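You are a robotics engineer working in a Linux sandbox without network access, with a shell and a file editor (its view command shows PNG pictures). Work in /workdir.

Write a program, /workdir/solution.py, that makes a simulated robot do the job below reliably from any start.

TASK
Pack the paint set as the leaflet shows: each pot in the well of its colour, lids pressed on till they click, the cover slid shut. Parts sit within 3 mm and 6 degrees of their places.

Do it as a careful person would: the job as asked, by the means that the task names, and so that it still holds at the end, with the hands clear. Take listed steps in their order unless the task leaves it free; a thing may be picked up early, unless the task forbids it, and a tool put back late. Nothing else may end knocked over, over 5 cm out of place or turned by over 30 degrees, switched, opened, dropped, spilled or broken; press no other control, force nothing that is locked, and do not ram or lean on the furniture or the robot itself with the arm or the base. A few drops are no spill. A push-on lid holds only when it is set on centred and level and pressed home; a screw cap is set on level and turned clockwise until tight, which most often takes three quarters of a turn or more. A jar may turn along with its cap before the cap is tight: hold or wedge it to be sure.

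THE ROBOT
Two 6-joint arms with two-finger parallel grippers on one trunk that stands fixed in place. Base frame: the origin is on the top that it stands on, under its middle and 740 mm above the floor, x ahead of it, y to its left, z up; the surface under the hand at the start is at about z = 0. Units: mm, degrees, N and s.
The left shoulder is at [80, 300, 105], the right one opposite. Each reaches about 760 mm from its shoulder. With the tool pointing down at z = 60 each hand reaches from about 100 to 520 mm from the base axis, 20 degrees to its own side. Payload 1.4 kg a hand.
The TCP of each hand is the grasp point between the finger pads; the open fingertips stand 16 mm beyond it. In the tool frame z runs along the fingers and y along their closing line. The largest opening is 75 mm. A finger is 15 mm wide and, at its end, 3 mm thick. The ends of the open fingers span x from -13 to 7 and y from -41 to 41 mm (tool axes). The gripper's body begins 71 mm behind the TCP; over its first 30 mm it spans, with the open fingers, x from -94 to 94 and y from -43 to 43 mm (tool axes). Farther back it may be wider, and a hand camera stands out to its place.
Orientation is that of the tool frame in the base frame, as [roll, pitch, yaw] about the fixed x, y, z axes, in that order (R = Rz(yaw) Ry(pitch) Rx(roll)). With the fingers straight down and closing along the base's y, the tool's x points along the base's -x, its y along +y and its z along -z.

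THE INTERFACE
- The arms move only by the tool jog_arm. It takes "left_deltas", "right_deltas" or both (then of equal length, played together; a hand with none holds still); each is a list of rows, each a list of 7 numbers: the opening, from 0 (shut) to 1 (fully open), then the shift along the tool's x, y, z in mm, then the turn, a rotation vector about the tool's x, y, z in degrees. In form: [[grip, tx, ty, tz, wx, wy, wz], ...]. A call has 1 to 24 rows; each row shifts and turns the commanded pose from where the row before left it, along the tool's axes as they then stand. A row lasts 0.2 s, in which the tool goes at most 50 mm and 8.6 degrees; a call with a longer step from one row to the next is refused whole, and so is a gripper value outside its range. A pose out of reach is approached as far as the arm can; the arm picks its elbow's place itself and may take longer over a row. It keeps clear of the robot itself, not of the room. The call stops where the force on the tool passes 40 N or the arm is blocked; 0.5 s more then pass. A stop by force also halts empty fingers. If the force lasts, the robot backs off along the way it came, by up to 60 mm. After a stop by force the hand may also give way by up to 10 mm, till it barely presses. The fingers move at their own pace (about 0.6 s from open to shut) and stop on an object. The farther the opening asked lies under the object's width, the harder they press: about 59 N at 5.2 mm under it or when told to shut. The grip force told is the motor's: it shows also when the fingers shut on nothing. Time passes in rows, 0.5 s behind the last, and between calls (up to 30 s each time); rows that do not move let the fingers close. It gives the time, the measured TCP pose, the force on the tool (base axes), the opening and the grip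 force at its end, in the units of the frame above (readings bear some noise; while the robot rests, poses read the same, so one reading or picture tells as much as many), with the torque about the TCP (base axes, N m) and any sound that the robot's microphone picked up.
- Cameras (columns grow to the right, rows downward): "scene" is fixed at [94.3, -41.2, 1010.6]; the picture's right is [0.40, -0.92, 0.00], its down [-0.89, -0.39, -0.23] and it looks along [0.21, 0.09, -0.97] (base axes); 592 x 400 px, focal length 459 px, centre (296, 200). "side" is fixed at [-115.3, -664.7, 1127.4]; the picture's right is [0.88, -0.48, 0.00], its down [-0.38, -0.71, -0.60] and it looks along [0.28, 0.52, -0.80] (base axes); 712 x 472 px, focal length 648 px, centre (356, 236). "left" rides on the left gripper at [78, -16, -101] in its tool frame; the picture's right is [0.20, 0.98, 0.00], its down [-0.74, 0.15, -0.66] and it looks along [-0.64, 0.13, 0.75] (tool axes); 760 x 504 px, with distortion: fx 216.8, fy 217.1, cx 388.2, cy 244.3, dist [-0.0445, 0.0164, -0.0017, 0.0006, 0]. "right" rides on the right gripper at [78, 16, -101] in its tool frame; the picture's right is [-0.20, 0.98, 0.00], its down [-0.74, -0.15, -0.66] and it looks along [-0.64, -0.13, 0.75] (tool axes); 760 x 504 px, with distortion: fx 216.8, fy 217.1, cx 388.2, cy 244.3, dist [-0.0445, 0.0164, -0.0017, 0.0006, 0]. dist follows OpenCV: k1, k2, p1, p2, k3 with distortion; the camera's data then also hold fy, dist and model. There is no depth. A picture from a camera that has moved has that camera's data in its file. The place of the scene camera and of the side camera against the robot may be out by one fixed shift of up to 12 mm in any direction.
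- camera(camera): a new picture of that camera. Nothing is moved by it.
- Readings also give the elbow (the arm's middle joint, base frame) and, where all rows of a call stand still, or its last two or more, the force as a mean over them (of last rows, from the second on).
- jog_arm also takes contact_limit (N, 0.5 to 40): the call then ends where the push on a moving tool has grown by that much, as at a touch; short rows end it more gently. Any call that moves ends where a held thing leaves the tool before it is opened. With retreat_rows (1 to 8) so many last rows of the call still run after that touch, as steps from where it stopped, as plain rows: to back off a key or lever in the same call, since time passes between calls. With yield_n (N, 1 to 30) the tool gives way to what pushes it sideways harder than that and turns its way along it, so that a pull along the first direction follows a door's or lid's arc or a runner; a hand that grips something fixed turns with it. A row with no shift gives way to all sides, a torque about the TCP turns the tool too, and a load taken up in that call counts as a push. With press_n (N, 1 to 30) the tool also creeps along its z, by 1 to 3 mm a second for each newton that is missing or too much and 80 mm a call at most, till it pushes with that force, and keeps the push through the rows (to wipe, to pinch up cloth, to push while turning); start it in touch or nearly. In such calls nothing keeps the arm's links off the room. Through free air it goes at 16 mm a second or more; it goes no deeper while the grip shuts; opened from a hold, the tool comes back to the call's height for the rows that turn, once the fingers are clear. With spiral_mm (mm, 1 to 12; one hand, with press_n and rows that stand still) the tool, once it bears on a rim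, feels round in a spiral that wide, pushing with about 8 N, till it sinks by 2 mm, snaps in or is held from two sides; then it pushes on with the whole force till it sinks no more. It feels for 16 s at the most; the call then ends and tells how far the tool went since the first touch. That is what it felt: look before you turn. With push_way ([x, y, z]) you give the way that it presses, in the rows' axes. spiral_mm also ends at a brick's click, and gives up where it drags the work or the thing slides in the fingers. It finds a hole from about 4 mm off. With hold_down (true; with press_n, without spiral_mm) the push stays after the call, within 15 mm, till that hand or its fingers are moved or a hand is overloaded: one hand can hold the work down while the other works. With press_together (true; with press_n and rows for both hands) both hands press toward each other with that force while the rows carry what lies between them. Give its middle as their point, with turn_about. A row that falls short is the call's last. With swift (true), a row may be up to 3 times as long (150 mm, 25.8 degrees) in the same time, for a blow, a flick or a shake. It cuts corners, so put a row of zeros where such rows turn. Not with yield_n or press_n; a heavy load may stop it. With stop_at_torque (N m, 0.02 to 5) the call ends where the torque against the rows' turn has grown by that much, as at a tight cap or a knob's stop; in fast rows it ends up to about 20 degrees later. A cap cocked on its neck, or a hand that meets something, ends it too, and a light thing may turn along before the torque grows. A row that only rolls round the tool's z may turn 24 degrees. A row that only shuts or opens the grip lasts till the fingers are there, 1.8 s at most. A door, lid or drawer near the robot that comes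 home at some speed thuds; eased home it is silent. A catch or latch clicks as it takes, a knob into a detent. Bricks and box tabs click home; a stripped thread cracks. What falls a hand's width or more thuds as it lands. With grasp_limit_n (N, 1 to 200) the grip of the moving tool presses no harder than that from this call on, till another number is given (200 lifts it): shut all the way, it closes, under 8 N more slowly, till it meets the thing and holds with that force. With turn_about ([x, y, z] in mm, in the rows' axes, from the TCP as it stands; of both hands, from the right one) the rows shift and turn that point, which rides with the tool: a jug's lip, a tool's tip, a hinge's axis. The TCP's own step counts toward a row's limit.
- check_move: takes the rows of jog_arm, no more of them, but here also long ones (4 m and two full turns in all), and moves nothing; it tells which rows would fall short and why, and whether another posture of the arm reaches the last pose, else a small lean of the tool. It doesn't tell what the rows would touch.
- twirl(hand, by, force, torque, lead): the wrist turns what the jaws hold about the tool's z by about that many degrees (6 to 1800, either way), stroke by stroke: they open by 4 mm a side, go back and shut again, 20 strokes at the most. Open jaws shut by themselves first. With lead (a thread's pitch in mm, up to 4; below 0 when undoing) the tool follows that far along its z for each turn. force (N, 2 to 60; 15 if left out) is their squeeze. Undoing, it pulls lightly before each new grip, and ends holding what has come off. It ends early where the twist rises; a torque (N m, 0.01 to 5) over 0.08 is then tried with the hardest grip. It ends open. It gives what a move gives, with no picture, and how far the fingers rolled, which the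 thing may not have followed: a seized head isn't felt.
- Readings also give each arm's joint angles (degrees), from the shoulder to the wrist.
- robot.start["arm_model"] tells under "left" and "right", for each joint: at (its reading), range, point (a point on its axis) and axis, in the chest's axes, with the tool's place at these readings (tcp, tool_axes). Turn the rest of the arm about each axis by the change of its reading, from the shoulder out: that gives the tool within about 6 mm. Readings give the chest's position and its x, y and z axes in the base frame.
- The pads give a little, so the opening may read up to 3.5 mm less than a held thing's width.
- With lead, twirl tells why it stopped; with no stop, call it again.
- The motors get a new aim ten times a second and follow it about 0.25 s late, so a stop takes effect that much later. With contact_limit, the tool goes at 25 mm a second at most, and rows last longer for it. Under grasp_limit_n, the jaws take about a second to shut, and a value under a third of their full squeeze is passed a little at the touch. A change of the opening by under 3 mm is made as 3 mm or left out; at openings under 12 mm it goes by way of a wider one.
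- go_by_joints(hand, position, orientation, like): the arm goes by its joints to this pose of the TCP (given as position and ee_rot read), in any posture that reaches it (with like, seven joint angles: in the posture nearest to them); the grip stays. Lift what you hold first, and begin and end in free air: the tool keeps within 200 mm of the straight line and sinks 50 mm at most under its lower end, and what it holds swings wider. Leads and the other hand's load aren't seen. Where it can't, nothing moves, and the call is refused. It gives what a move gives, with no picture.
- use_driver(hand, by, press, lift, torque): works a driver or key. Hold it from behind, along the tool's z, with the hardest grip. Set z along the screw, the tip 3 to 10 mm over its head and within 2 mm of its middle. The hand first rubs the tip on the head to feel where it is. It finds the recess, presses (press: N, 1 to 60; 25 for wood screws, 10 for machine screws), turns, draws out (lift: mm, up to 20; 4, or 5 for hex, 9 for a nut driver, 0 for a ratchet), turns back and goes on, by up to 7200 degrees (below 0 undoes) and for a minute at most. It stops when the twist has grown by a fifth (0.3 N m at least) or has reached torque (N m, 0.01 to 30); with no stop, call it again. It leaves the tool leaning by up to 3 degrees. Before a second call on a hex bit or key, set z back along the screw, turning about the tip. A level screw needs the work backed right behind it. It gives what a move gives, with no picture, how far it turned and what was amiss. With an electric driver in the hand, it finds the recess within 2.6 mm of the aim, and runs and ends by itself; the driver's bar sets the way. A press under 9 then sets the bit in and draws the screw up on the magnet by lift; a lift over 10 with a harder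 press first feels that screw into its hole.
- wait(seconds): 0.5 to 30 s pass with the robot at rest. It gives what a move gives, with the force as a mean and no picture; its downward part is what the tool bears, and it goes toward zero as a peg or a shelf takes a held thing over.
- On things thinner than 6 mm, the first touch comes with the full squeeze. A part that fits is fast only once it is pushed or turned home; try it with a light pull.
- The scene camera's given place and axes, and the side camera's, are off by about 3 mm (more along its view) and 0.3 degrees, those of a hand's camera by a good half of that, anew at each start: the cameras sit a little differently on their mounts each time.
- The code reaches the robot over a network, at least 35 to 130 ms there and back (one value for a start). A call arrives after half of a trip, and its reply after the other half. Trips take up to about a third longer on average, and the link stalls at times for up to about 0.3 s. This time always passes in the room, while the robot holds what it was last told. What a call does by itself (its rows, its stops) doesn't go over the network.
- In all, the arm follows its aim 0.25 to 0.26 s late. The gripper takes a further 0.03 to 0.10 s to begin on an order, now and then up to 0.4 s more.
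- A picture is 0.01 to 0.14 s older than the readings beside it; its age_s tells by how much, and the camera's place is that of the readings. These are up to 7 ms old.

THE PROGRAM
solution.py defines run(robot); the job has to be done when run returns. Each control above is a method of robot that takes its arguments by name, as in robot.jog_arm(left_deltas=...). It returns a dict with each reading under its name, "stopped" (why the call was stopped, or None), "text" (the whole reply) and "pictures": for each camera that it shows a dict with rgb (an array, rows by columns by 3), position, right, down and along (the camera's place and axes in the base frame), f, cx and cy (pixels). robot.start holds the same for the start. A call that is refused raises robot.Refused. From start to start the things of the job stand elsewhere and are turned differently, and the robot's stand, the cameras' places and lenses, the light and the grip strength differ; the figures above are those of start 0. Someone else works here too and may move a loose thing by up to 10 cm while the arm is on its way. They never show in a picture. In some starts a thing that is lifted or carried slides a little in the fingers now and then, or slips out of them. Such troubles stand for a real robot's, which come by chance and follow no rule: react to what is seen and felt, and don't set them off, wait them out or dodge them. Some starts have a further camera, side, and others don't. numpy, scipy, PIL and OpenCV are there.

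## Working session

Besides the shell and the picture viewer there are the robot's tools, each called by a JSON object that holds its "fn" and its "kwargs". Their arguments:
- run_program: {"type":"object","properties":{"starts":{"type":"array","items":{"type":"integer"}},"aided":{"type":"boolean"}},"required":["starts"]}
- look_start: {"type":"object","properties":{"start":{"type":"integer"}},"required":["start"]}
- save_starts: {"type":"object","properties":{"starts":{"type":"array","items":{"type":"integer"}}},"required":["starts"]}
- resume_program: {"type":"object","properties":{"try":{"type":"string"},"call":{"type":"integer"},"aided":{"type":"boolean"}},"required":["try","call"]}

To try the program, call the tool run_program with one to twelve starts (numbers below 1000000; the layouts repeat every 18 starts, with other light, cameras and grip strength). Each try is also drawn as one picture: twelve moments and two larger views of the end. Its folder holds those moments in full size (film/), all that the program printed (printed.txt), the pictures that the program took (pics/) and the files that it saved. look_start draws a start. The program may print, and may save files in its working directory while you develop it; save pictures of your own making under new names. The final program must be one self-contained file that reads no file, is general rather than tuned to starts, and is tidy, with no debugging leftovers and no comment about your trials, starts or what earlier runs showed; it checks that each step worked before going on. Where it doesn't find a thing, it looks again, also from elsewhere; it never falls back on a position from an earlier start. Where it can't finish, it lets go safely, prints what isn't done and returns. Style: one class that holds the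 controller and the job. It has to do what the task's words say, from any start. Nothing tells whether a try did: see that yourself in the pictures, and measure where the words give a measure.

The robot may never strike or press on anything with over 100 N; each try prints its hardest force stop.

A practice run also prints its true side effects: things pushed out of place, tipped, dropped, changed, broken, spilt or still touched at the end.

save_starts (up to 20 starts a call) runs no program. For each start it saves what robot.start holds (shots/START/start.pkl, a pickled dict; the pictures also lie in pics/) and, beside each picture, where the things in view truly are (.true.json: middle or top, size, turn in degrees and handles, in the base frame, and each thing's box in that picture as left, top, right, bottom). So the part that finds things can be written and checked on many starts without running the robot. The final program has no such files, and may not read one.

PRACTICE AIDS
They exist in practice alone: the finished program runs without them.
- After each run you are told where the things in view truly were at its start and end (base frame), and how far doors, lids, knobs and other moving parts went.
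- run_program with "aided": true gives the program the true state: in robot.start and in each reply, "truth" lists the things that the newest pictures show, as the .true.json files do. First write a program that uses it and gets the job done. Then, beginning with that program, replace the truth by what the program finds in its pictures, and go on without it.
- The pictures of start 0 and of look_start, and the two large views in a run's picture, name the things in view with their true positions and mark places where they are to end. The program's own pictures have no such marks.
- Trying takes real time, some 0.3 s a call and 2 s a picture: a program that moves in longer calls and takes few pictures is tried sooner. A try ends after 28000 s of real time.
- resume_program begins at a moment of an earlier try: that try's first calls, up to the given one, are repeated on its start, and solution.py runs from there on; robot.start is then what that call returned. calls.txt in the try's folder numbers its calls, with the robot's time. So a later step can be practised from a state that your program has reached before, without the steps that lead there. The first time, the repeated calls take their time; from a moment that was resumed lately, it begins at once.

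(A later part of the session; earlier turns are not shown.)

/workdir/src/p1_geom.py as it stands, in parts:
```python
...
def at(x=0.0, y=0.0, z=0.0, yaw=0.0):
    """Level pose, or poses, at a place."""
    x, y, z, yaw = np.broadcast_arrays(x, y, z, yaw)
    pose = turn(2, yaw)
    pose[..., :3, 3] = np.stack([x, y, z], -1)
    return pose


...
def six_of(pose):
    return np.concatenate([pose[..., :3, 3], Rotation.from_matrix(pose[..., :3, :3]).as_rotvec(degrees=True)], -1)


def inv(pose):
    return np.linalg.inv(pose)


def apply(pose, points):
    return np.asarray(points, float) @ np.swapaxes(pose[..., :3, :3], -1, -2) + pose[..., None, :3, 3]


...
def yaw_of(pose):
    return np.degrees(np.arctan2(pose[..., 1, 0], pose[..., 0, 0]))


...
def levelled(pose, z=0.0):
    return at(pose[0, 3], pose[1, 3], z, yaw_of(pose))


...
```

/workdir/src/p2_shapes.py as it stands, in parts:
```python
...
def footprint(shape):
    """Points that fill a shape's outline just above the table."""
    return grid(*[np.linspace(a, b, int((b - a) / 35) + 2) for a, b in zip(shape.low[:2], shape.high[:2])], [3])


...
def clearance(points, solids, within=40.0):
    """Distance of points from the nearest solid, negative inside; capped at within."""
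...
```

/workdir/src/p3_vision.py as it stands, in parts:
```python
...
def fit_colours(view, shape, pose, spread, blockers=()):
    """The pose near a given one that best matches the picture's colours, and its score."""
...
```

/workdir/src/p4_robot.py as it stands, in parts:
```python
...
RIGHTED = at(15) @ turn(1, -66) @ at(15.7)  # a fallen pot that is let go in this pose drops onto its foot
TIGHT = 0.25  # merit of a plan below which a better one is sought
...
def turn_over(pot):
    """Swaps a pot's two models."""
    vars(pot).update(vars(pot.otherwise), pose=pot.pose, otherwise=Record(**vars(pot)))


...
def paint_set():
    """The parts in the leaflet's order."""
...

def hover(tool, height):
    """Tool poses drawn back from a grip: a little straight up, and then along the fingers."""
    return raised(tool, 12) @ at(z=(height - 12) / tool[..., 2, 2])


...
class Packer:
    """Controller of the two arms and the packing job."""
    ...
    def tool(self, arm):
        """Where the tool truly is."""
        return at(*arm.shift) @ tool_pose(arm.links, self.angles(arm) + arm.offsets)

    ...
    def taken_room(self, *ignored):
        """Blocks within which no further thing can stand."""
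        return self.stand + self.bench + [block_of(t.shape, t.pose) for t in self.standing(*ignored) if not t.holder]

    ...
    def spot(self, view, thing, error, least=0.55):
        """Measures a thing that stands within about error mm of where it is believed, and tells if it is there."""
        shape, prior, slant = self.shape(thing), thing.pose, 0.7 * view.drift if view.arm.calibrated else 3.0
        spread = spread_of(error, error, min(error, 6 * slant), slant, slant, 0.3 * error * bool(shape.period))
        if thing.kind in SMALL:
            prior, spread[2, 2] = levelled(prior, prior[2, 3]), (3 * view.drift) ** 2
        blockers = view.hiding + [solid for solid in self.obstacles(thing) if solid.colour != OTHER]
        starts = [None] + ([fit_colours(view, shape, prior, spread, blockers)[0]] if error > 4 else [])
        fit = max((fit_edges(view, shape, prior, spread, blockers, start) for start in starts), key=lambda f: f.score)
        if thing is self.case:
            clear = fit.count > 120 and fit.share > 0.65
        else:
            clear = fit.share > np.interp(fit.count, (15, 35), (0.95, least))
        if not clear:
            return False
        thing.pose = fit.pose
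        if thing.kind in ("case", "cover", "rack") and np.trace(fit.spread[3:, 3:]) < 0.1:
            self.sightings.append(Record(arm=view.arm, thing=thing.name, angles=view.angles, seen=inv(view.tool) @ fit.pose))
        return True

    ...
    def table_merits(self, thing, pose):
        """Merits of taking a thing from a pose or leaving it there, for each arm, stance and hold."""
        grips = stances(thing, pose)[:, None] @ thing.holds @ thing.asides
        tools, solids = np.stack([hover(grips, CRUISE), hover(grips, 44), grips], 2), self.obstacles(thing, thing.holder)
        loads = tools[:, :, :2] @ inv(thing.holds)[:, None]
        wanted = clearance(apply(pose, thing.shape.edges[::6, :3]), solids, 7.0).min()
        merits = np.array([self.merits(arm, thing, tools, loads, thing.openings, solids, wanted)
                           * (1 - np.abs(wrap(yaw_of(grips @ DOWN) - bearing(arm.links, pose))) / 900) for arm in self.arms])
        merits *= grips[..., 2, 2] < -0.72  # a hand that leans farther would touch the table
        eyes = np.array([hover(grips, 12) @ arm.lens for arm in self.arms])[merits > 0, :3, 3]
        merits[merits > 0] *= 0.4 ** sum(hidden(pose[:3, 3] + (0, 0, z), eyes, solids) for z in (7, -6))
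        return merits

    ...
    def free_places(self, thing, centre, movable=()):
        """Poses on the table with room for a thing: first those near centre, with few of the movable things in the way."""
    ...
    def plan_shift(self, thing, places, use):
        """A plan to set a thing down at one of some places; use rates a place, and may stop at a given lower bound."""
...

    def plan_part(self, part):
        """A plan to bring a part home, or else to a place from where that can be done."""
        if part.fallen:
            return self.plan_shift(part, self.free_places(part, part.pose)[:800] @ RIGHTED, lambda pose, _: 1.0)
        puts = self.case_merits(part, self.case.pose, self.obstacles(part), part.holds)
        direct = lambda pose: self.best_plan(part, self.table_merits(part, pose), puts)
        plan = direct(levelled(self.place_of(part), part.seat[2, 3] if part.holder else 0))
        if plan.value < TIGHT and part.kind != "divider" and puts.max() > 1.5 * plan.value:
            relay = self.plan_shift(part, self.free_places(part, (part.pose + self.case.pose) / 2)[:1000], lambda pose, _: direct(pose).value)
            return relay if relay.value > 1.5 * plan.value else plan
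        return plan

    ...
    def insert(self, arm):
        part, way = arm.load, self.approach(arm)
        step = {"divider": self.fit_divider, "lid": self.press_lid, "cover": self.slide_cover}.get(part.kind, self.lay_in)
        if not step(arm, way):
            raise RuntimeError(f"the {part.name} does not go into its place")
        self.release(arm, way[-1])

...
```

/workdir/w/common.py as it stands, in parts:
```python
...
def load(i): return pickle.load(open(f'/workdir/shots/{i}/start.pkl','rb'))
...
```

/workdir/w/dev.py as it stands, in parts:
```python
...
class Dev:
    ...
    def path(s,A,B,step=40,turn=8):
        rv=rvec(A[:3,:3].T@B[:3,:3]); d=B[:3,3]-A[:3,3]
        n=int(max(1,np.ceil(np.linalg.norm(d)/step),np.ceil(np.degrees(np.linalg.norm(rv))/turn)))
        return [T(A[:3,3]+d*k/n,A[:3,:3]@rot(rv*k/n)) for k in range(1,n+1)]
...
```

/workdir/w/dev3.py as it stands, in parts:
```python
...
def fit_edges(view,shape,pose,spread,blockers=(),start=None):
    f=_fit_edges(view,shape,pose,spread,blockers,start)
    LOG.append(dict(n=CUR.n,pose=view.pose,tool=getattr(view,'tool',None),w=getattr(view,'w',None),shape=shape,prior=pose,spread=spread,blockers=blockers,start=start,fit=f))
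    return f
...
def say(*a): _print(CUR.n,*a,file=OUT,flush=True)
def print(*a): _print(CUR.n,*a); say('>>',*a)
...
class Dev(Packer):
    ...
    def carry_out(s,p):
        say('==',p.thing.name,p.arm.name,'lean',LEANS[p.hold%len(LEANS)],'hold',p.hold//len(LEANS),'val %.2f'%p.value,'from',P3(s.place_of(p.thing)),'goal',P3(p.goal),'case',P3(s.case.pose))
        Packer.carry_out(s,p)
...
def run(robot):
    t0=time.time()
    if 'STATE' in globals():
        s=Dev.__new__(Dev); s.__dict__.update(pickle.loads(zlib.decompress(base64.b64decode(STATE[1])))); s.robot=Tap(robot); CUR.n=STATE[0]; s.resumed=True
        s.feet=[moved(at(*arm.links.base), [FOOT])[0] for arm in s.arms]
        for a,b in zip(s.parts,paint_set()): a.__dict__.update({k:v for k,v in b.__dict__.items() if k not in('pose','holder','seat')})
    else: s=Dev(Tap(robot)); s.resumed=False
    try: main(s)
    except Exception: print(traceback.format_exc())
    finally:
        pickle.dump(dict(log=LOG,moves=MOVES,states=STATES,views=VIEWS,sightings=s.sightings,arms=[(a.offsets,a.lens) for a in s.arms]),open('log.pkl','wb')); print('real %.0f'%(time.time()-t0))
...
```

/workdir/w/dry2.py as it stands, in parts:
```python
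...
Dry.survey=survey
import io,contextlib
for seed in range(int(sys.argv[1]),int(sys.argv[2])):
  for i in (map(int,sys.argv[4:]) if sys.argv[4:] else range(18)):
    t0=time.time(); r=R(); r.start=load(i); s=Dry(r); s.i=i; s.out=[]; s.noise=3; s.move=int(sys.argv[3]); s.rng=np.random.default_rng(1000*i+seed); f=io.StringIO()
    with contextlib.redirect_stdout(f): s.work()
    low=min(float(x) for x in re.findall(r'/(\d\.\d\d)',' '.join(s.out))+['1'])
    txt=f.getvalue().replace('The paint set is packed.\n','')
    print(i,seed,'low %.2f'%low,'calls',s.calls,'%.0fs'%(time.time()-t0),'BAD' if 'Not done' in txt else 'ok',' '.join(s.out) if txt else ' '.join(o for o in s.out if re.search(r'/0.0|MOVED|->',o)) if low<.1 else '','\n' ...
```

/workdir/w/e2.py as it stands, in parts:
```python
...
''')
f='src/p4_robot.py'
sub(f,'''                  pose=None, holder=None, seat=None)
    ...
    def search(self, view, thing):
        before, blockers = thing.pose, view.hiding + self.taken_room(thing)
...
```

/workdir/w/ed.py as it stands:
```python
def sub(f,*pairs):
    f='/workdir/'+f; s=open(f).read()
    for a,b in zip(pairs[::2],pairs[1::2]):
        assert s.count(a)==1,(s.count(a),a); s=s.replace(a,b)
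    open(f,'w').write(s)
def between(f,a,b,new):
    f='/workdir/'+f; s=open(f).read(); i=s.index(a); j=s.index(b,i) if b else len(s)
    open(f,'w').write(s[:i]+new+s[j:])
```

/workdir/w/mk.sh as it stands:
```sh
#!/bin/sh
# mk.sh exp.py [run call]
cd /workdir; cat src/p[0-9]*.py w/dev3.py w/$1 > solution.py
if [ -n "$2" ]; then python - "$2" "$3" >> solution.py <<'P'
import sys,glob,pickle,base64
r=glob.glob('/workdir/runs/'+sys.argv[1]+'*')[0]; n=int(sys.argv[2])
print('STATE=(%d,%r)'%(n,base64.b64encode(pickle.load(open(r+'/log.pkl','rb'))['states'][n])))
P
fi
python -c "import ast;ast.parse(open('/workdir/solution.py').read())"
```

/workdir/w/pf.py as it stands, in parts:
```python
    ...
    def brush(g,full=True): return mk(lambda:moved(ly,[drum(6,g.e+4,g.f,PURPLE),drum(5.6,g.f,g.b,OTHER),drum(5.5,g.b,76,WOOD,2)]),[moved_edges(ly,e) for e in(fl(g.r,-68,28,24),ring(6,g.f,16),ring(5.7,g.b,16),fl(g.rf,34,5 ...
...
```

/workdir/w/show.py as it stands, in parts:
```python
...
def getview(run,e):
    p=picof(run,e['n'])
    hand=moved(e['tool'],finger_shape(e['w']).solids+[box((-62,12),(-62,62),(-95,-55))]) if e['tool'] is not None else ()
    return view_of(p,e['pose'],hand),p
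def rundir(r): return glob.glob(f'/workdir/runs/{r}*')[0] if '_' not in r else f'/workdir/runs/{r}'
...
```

```bash
cd /workdir/w && cat > e3.py <<'E'
from ed import *
f='src/p4_robot.py'
sub(f,'''        if part.fallen:
            return self.plan_shift(part, self.free_places(part, part.pose)[:800] @ RIGHTED, lambda pose, _: 1.0)
''','''        if part.fallen:
            return self.plan_righting(part)
''','''    def plan_part(self, part):''','''    def plan_righting(self, pot):
        """A plan to stand a fallen pot up, or else to lay it so that this can be done."""
        places, suited = self.free_places(pot, pot.pose)[:600], is_steep(RIGHTED @ pot.holds)
        rate = lambda pose, _: self.table_merits(pot, pose)[..., suited].max()
        now = rate(levelled(pot.pose), 0)
        relay = self.plan_shift(pot, places, rate) if now < TIGHT else None
        return relay if relay and relay.value > 1.5 * now else self.plan_shift(pot, places @ RIGHTED, lambda pose, _: 1.0)

    def plan_part(self, part):''','''        merits *= grips[..., 2, 2] < -0.72  # a hand that leans farther would touch the table
''','''        merits *= is_steep(grips)
''','''def hover(tool, height):''','''def is_steep(tool):
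    """Whether a hand that grips at the table leans little enough to stay clear of it."""
    return tool[..., 2, 2] < -0.72


def hover(tool, height):''')
E
python e3.py; cat > dry4.py <<'E'
# every pot has fallen somewhere
import sys
src=open('dry2.py').read()
src=src.replace("import io,contextlib","""import io,contextlib
def pack(s,p):
    if p.kind=='pot':
        keep=p.pose; turn_over(p)
        for _ in range(100):
            q=at(*(keep[:2,3]+s.rng.uniform(0,.8)*(s.case.pose-keep)[:2,3]+s.rng.normal(0,25,2)),0,s.rng.uniform(-180,180))
            if clearance(apply(q,footprint(p.shape)),s.taken_room(p),25).min()>3: break
        p.pose=q; s.out.append('MOVED-FELL %s'%np.array([*q[:2,3],yaw_of(q)]).round())
    if p.kind=='brush': raise RuntimeError('x')
    return Packer.pack(s,p)
Dry.pack=pack
""").replace("txt=f.getvalue()","txt=re.sub(r'x\\nNot done: brush.*\\n','',f.getvalue())")
exec(src)
E
(timeout 560 python dry4.py 0 1 0 0 1 2 3 4 5 6 7 8 > bg/a.txt 2>&1 & timeout 560 python dry4.py 0 1 0 9 10 11 12 13 14 15 16 17 > bg/b.txt 2>&1; wait); cat bg/a.txt bg/b.txt | cut -c1-700
```

```text
0 0 low 0.65 calls 255 6s ok  
1 0 low 0.33 calls 266 14s ok  
2 0 low 0.33 calls 319 21s ok  
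3 0 low 0.25 calls 313 21s ok  
4 0 low 0.00 calls 321 37s ok MOVED-FELL [ 405.  -77. -139.] cas:L24f/0.57->(335,50,-120) pot:R38b/0.66->(404,-29,105) MOVED-FELL [  81. -168. -172.] pot:L-8b/0.00->(95,-155,-149) pot:L30/0.72->(95,-120,-135) pot:R24b/0.68->(299,-99,105) MOVED-FELL [ 185.  -34. -156.] pot:R30b/0.30->(185,-79,14) MOVED-FELL [419. -59.  52.] pot:R18/0.86->(410,-50,90) pot:L24b/0.57->(480,103,-90) 
5 0 low 0.43 calls 350 20s ok  
6 0 low 0.68 calls 257 7s ok  
7 0 low 0.68 calls 258 9s ok  
8 0 low 0.59 calls 286 16s ok  
9 0 low 0.30 calls 297 18s ok  
10 0 low 0.25 calls 275 9s ok  
11 0 low 0.48 calls 329 72s ok  
12 0 low 0.29 calls 293 16s ok  
13 0 low 0.01 calls 267 43s ok MOVED-FELL [294.  12. -13.] pot:L6/0.01->(270,-50,-135) pot:R30b/0.71->(259,-31,119) MOVED-FELL [226. -26.  58.] pot:L24b/0.69->(325,-44,14) MOVED-FELL [393. -16. 130.] pot:L24b/0.69->(325,-44,14) MOVED-FELL [150. -39.  82.] pot:L30b/0.69->(111,-60,-149) 
14 0 low 0.04 calls 295 18s ok MOVED-FELL [ 170. -496.  -76.] pot:R6/0.70->(165,-505,29) pot:R24b/0.54->(186,-505,0) MOVED-FELL [ 416. -204.  -42.] pot:R12/0.84->(410,-155,90) pot:L38b/0.65->(358,100,29) MOVED-FELL [ 133. -387.  -39.] pot:R-24/0.04->(165,-456,-90) MOVED-FELL [ 257. -401.   24.] pot:R0/0.78->(270,-400,75) pot:R24b/0.68->(288,-459,29) 
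15 0 low 0.64 calls 249 4s ok  
16 0 low 0.57 calls 265 13s ok  
17 0 low 0.57 calls 317 45s ok  
```

```bash
cd /workdir && python - <<'E'
import sys; sys.path.insert(0,'w')
from ed import *
sub('w/dev3.py','''        for a,b in zip(s.parts,paint_set())''','''        for t in (s.case,s.rack): t.otherwise=None; t.fallen=False
        for a,b in zip(s.parts,paint_set())''',"say('==',p.thing.name,p.arm.name","say('==',p.thing.name+' (fallen)'*p.thing.fallen,p.arm.name")
E
cat > w/x1.py <<'E'
def main(s):
    s.pack(s.parts[7])
E
sh w/mk.sh x1.py 038_start119 253
```

```text
(no output)
```

{"fn": "resume_program", "kwargs": {"try": "038_start119", "call": 253}}

```text
start 119: the program ran to its end; ended at 812 s after 115 calls; force stops 0; side effects: none; picture: runs/039_start119/film.png
truly, at the start (base frame, mm): paint case middle [308.0, -130.0, 26.0], turned -92.0 degrees; long divider middle [300.0, 112.0, 14.0], turned 0.0 degrees; short divider middle [300.0, 77.0, 14.0], turned 0.0 degrees; short divider middle [300.0, 42.0, 14.0], turned 0.0 degrees; short divider middle [300.0, 7.0, 14.0], turned 0.0 degrees; paint pot middle [199.0, -341.0, 16.0], turned -161.0 degrees; paint pot middle [429.0, -27.0, 16.0], turned 36.0 degrees; paint pot middle [418.0, -216.0, 16.0], turned 72.0 degrees; paint pot middle [310.0, -464.0, 16.0], turned 125.0 degrees; chunky brush middle [314.0, -285.0, 6.0], turned 29.0 degrees; sliding cover middle [152.0, -463.0, 10.0], turned -3.0 degrees; pot lid middle [442.0, -140.0, 6.0], turned 16.0 degrees; pot lid middle [130.0, -189.0, 6.0], turned 134.0 degrees; pot lid middle [123.0, -2.0, 6.0], turned -55.0 degrees; pot lid middle [428.0, -440.0, 6.0], turned 42.0 degrees; roof plate middle [325.0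, 305.0, 15.0], turned -90.0 degrees
truly, at the end (base frame, mm): paint case middle [306.0, -128.0, 26.0], turned -92.0 degrees; long divider middle [290.0, -128.0, 21.0], turned -92.0 degrees; short divider middle [307.0, -85.0, 21.0], turned -2.0 degrees; short divider middle [306.0, -128.0, 21.0], turned -2.0 degrees; short divider middle [304.0, -171.0, 21.0], turned -2.0 degrees; paint pot middle [328.0, -64.0, 20.0], turned -12.0 degrees; paint pot middle [327.0, -107.0, 20.0], turned 94.0 degrees; paint pot middle [325.0, -151.0, 20.0], turned 145.0 degrees; paint pot middle [324.0, -193.0, 20.0], turned -169.0 degrees; chunky brush middle [314.0, -285.0, 6.0], turned 29.0 degrees; sliding cover middle [152.0, -463.0, 10.0], turned -3.0 degrees; pot lid middle [442.0, -140.0, 6.0], turned 16.0 degrees; pot lid middle [130.0, -189.0, 6.0], turned 134.0 degrees; pot lid middle [123.0, -2.0, 6.0], turned -55.0 degrees; pot lid middle [428.0, -440.0, 6.0], turned 42.0 degrees; leaflet middle [609.0, -173.0, 133.0], turned -87.0 degrees
262 blue pot: the right arm stopped short (stopped in row 12 (right hand): the held thing left the tool; the commanded pose is now the measured one)
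315 blue pot: the blue pot cannot be seen between the fingers
368 real 216
```

```bash
cd /workdir && grep -v "locate" runs/039_start119/dev.txt | cut -c1-220
```

```text
253 # mark blue pot
253 == blue pot right lean 12 hold 0 val 0.96 from [ 309 -468    0    0] goal None case [ 302 -128   -1  -92]
255   spot blue pot OK 84 0.98 [-3.  -1.1 -1.9 -1.1  0.7 -0. ] z -1.9
257   spot blue pot OK 84 0.94 [-0.5  2.5  1.4  0.2 -0.6 -0. ] z -0.5
261   load 62 0.97 [-0.2 -0.2  1.7 -0.2 -0.2 -0. ] k0 [0. 5. 6.] w 28.6
262   !! jog_arm stopped in row 12 (right hand): the held thing left the tool; the commanded pose is now the measured one None ['stopped in row 12 (right hand): the held thing left the tool; the commanded pose is now the
262 >> blue pot: the right arm stopped short (stopped in row 12 (right hand): the held thing left the tool; the commanded pose is now the measured one)
310 == blue pot right lean 24 hold 0 val 0.78 from [ 363 -386    0    0] goal None case [ 303 -130    0  -92]
313   spot blue pot OK 84 0.59 [-4.1  2.8  0.9  0.5 -0.7 -0. ] z 0.9
315   spot blue pot FAIL 84 0.49 [ 0.8  0.8 -4.7 -0.6  0.9 -0. ] z -3.8
315   spot blue pot FAIL 84 0.52 [ 2.6  0.7 -4.2 -0.   0.3 -0. ] z -4.2
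315 >> blue pot: the blue pot cannot be seen between the fingers
317 == blue pot right lean 6 hold 0 val 0.61 from [ 359 -382    1  -15] goal None case [ 303 -130    0  -92]
319   spot blue pot FAIL 83 0.49 [-4.1 -0.3  4.1 -0.5 -0.6 -0. ] z 4.1
319   spot blue pot FAIL 84 0.44 [-3.   1.2  3.  -0.3 -0.1  0. ] z 3.0
319   spot blue pot OK 53 0.84 [ 0.5 -0.7 -1.4  0.   1.3  2. ] z -1.4
319 == blue pot (fallen) right lean 0 hold 0 val 0.61 from [ 363 -384   -1  -22] goal [ 375 -400    0   90] case [ 303 -130    0  -92]
321   spot blue pot OK 57 0.85 [ 0.6 -1.2 -3.1  0.   0.6 -1.5] z -3.1
323   spot blue pot OK 51 0.84 [-0.3  0.6  1.6 -0.  -0.   0.3] z -1.5
327   load 32 0.75 [-0.  -0.1  1.3 -0.   0.2 -0.1] k0 [0. 6. 7.] w 28.8
333 == blue pot (fallen) right lean 30 hold 1 val 0.67 from [ 372 -399    0   90] goal [ 375 -421   14  -90] case [ 303 -130    0  -92]
336   spot blue pot OK 84 0.98 [-1.9 -0.1 -1.2  0.   0.1  0. ] z -1.2
338   spot blue pot OK 83 0.96 [-0.5  0.6  0.3 -0.   0.2 -0.5] z -0.9
342   load 51 0.9 [ 1.1  0.1  2.   0.   0.3 -0.2] k0 [ 0. 10. 10.] w 28.8
349 == blue pot right lean 6 hold 0 val 0.61 from [ 375 -400    0  -90] goal None case [ 303 -130    0  -92]
351   spot blue pot OK 84 0.98 [-0.3  0.7 -3.8 -0.8  1.   0. ] z -3.8
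353   spot blue pot OK 84 0.98 [-0.7  2.3  1.5  0.  -0.4 -0. ] z -2.3
357   load 56 1.0 [-0.7 -0.1  1.5 -0.  -0.3 -0. ] k0 [0. 6. 7.] w 28.8
359   watch [-3.3  1.8 63.7  0.   0.4 -0.5] case 574 0.87 1.8 | load 54 0.94 [-0.7  0.1  0.8 -0.1  0.1 -0. ] k0 [0. 2. 2.] w 28.8 trim [ 0.8  0.6 -0.1]
361   watch [-0.4  1.7 11.1  0.7  0.5  0.3] case 378 0.83 1.2 | load 44 0.91 [-0.1 -0.2 -0.1 -0.2  0.1 -0. ] k0 [ 0. -0. -6.] w 28.8 trim [ 1.5  1.2 -0.1]
362   push [-0.6  2.2  6.3  0.6  0.5 -0.1] F [2.0, 0.5, 11.3]
363   wiggle (3, 3, 0) [ 0.   0.8  1.1  0.3  0.2 -0.1] F [2.8, -0.2, -0.7]
364   push [-0.2 -0.5  0.8  0.2  0.1 -0.1] F [-0.9, 0.4, 4.5]
365   watch [-0.6 -0.8  1.9  0.2 -0.2 -0.1] case 343 0.86 0.4 | load 35 0.8 [-0.4 -0.1  0.9 -0.2 -0.3 -0. ] k0 [0. 6. 6.] w 28.8 trim [ 1.5  1.2 -0.1]
368 >> real 216
```

```bash
cd /workdir && python - <<'E'
import glob,re,collections,numpy as np
D=collections.defaultdict(list)
for f in sorted(glob.glob('runs/03[2478]_*/dev.txt')):
    for l in open(f):
        m=re.search(r'spot (.*) (OK|FAIL) (\d+) ([\d.]+) ',l)
        if m and 'start119' not in f:
            k=m[1]; k='lid' if k.startswith('lid') else 'pot' if k.endswith('pot') else k
            D[k,m[2]].append((float(m[4]),int(m[3]),f[5:-8],l.split()[0]))
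for k,v in sorted(D.items()):
    v.sort(reverse=k[1]=='FAIL'); print(k,len(v),np.percentile([x[0] for x in v],[5,50]).round(2),v[:7])
E
```

```text
('brush', 'OK') 98 [0.76 0.9 ] [(0.7, 102, '037_start105', '227'), (0.71, 119, '032_start84', '223'), (0.73, 99, '037_start125', '246'), (0.75, 102, '032_start85', '215'), (0.75, 104, '037_start98', '207'), (0.76, 102, '034_start103', '296'), (0.77, 100, '037_start125', '244')]
('case', 'FAIL') 3 [0.56 0.62] [(0.65, 528, '034_start107', '496'), (0.62, 719, '038_start111', '164'), (0.55, 885, '034_start90', '286')]
('case', 'OK') 424 [0.81 0.92] [(0.72, 826, '032_start87', '198'), (0.75, 386, '038_start113', '48'), (0.76, 615, '034_start107', '422'), (0.76, 684, '038_start109', '303'), (0.77, 552, '034_start107', '492'), (0.77, 573, '032_start85', '399'), (0.78, 545, '034_start107', '424')]
('cover', 'OK') 93 [0.75 0.94] [(0.74, 285, '032_start88', '323'), (0.74, 285, '034_start107', '434'), (0.74, 286, '034_start90', '392'), (0.74, 286, '038_start112', '387'), (0.75, 286, '034_start103', '404'), (0.75, 288, '038_start124', '315'), (0.79, 271, '032_start85', '372')]
('lid', 'FAIL') 33 [0.03 0.26] [(1.0, 26, '032_start84', '281'), (1.0, 22, '032_start84', '301'), (0.85, 26, '032_start89', '463'), (0.83, 27, '032_start89', '463'), (0.53, 48, '032_start84', '289'), (0.5, 51, '032_start89', '559'), (0.48, 56, '032_start84', '289')]
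('lid', 'OK') 313 [0.8  0.92] [(0.58, 47, '032_start84', '281'), (0.62, 73, '034_start92', '315'), (0.64, 44, '032_start85', '332'), (0.66, 73, '032_start85', '330'), (0.67, 73, '038_start110', '337'), (0.7, 37, '032_start89', '559'), (0.7, 73, '038_start111', '348')]
('long divider', 'OK') 2 [0.89 0.92] [(0.89, 146, '037_start96', '101'), (0.95, 153, '037_start96', '99')]
('pot', 'FAIL') 7 [0.05 0.13] [(0.36, 84, '032_start88', '133'), (0.28, 84, '034_start102', '157'), (0.18, 84, '034_start107', '236'), (0.13, 84, '037_start94', '207'), (0.1, 84, '038_start115', '155'), (0.08, 82, '037_start97', '145'), (0.04, 84, '032_start89', '190')]
('pot', 'OK') 310 [0.86 0.94] [(0.72, 84, '037_start98', '153'), (0.79, 84, '038_start115', '130'), (0.8, 84, '037_start125', '164'), (0.81, 83, '034_start90', '145'), (0.81, 84, '034_start104', '140'), (0.81, 84, '034_start107', '217'), (0.83, 75, '037_start125', '166')]
('rack', 'OK') 297 [0.92 0.97] [(0.86, 192, '038_start113', '169'), (0.87, 180, '037_start99', '116'), (0.88, 198, '032_start84', '104'), (0.89, 189, '034_start92', '198'), (0.89, 192, '038_start117', '137'), (0.9, 193, '032_start87', '98'), (0.9, 443, '037_start125', '65')]
```

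```bash
cd /workdir/w && cat > t4.py <<'E'
from show import *
for r,n in (('038_start110',337),('034_start92',315),('032_start85',330),('032_start85',332),('038_start111',348)):
    run=rundir(r); L=pickle.load(open(run+'/log.pkl','rb'))['log']
    e=[e for e in L if e['n']==n][0]; v,p=getview(run,e); f=e['fit']
    print(r,n,'was',round(f.score),round(f.share,2),six_of(inv(e['prior'])@f.pose).round(1), np.sqrt(np.diag(e['spread'])).round(1))
    st=fit_colours(v,e['shape'],e['prior'],e['spread'],e['blockers'])[0]
    f=fit_edges(v,e['shape'],e['prior'],e['spread'],e['blockers'],st); print('   col',round(f.score),round(f.share,2),six_of(inv(e['prior'])@f.pose).round(1))
    ray=(e['prior'][:3,3]-v.eye); ray/=np.linalg.norm(ray)
    for d in (-12,-8,-4,4,8):
        f=fit_edges(v,e['shape'],e['prior'],e['spread'],e['blockers'],at(*ray*d)@e['fit'].pose); print('   ',d,round(f.score),round(f.share,2),six_of(inv(e['prior'])@f.pose).round(1))
E
python t4.py; python show.py 038_start110 335,337 5 '(310,130,450,270)'
```

```text
038_start110 337 was 90 0.67 [ 4.4  0.  -1.7 -0.1 -0.1  0. ] [2.5 2.5 2.3 0.5 0.5 0. ]
   col 43 0.41 [ 4.9  0.1  7.9  0.4  0.  -0. ]
    -12 89 0.64 [ 4.3  0.  -1.7 -0.1 -0.   0. ]
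    -8 91 0.66 [ 4.3  0.1 -1.6 -0.1 -0.   0. ]
    -4 90 0.66 [ 4.4 -0.  -1.7 -0.1 -0.1  0. ]
    4 91 0.67 [ 4.2  0.1 -1.6 -0.1 -0.  -0. ]
    8 91 0.67 [ 4.2  0.1 -1.6 -0.1 -0.1 -0. ]
034_start92 315 was 56 0.62 [-1.6  0.6  0.9 -0.2 -1.3  0. ] [2.5 2.5 2.5 0.6 0.6 0. ]
   col 30 0.41 [ 8.4 -1.   4.3 -0.1 -0.4  0. ]
    -12 56 0.63 [-1.6  0.6  0.9 -0.1 -1.3  0. ]
    -8 57 0.63 [-1.6  0.6  0.9 -0.2 -1.3 -0. ]
    -4 56 0.63 [-1.6  0.6  0.9 -0.1 -1.3  0. ]
    4 57 0.63 [-1.7  0.6  0.9 -0.2 -1.3 -0. ]
    8 58 0.64 [-1.6  0.6  0.9 -0.1 -1.3 -0. ]
032_start85 330 was 98 0.66 [-5.2 -8.4 -4.4 -0.3 -0.5 -0. ] [10.  10.   3.   0.7  0.7  0. ]
   col 96 0.66 [-5.3 -8.4 -4.4 -0.4 -0.3 -0. ]
    -12 95 0.64 [-5.4 -8.4 -4.3 -0.3 -0.4 -0. ]
    -8 96 0.66 [-5.3 -8.4 -4.3 -0.4 -0.4 -0. ]
    -4 95 0.66 [-5.2 -8.4 -4.4 -0.3 -0.4 -0. ]
    4 94 0.64 [-5.3 -8.4 -4.4 -0.4 -0.4 -0. ]
    8 96 0.66 [-5.3 -8.4 -4.3 -0.3 -0.3 -0. ]
032_start85 332 was 12 0.48 [-1.   1.5 -0.1 -0.1  0.   0. ] [2.5 2.5 1.7 0.4 0.4 0. ]Traceback (most recent call last):
  File "/workdir/w/t4.py", line 7, in <module>
    f=fit_edges(v,e['shape'],e['prior'],e['spread'],e['blockers'],st); print('   col',round(f.score),round(f.share,2),six_of(inv(e['prior'])@f.pose).round(1))
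                                                                                      ~~~~~^^^^^^^^^
OverflowError: cannot convert float infinity to integer
```

View /workdir/w/m.png

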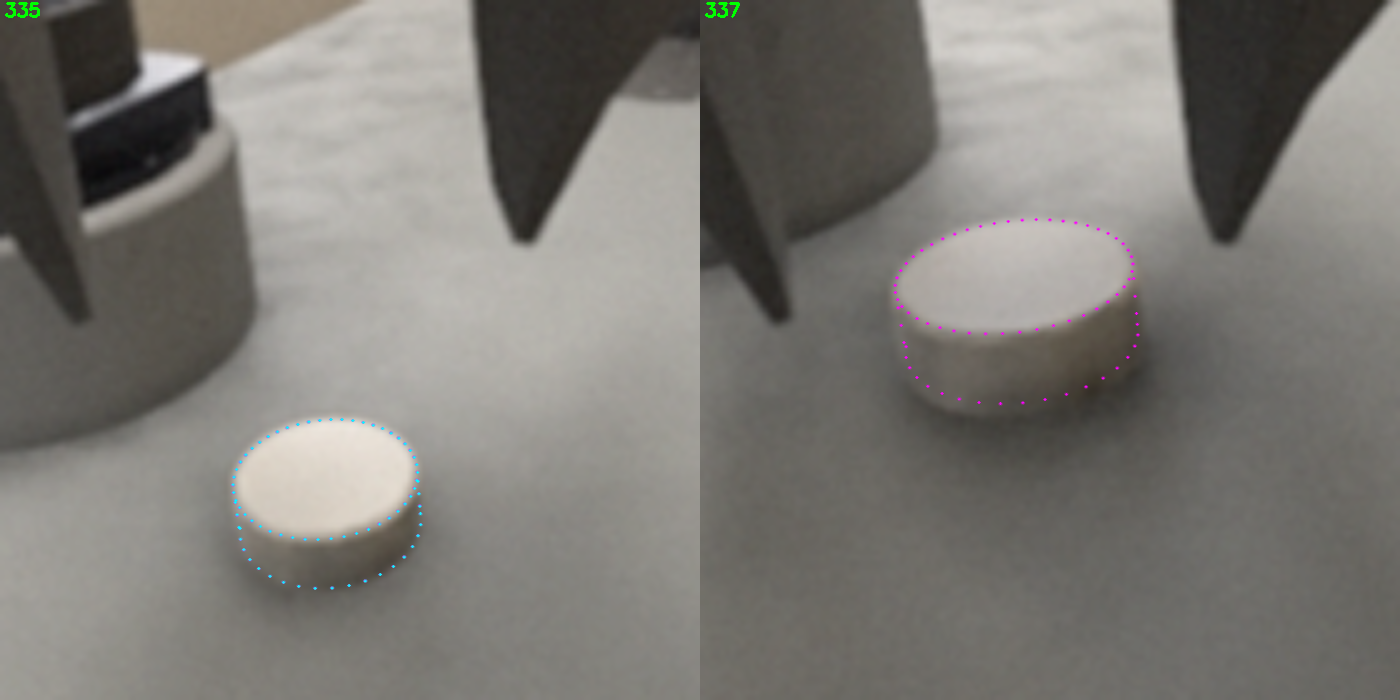

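```bash
cd /workdir/w && cat > e4.py <<'E'
from ed import *
f='src/p4_robot.py'
sub(f,'''            clear = fit.share > np.interp(fit.count, (15, 35), (0.95, least))
''','''            clear = fit.share > np.interp(fit.count, (15, 35), (0.95, max(least, 0.67 * (thing.kind == "pot"))))
''')
E
python e4.py; cd ..; sh w/mk.sh none.py
```

```text
(no output)
```

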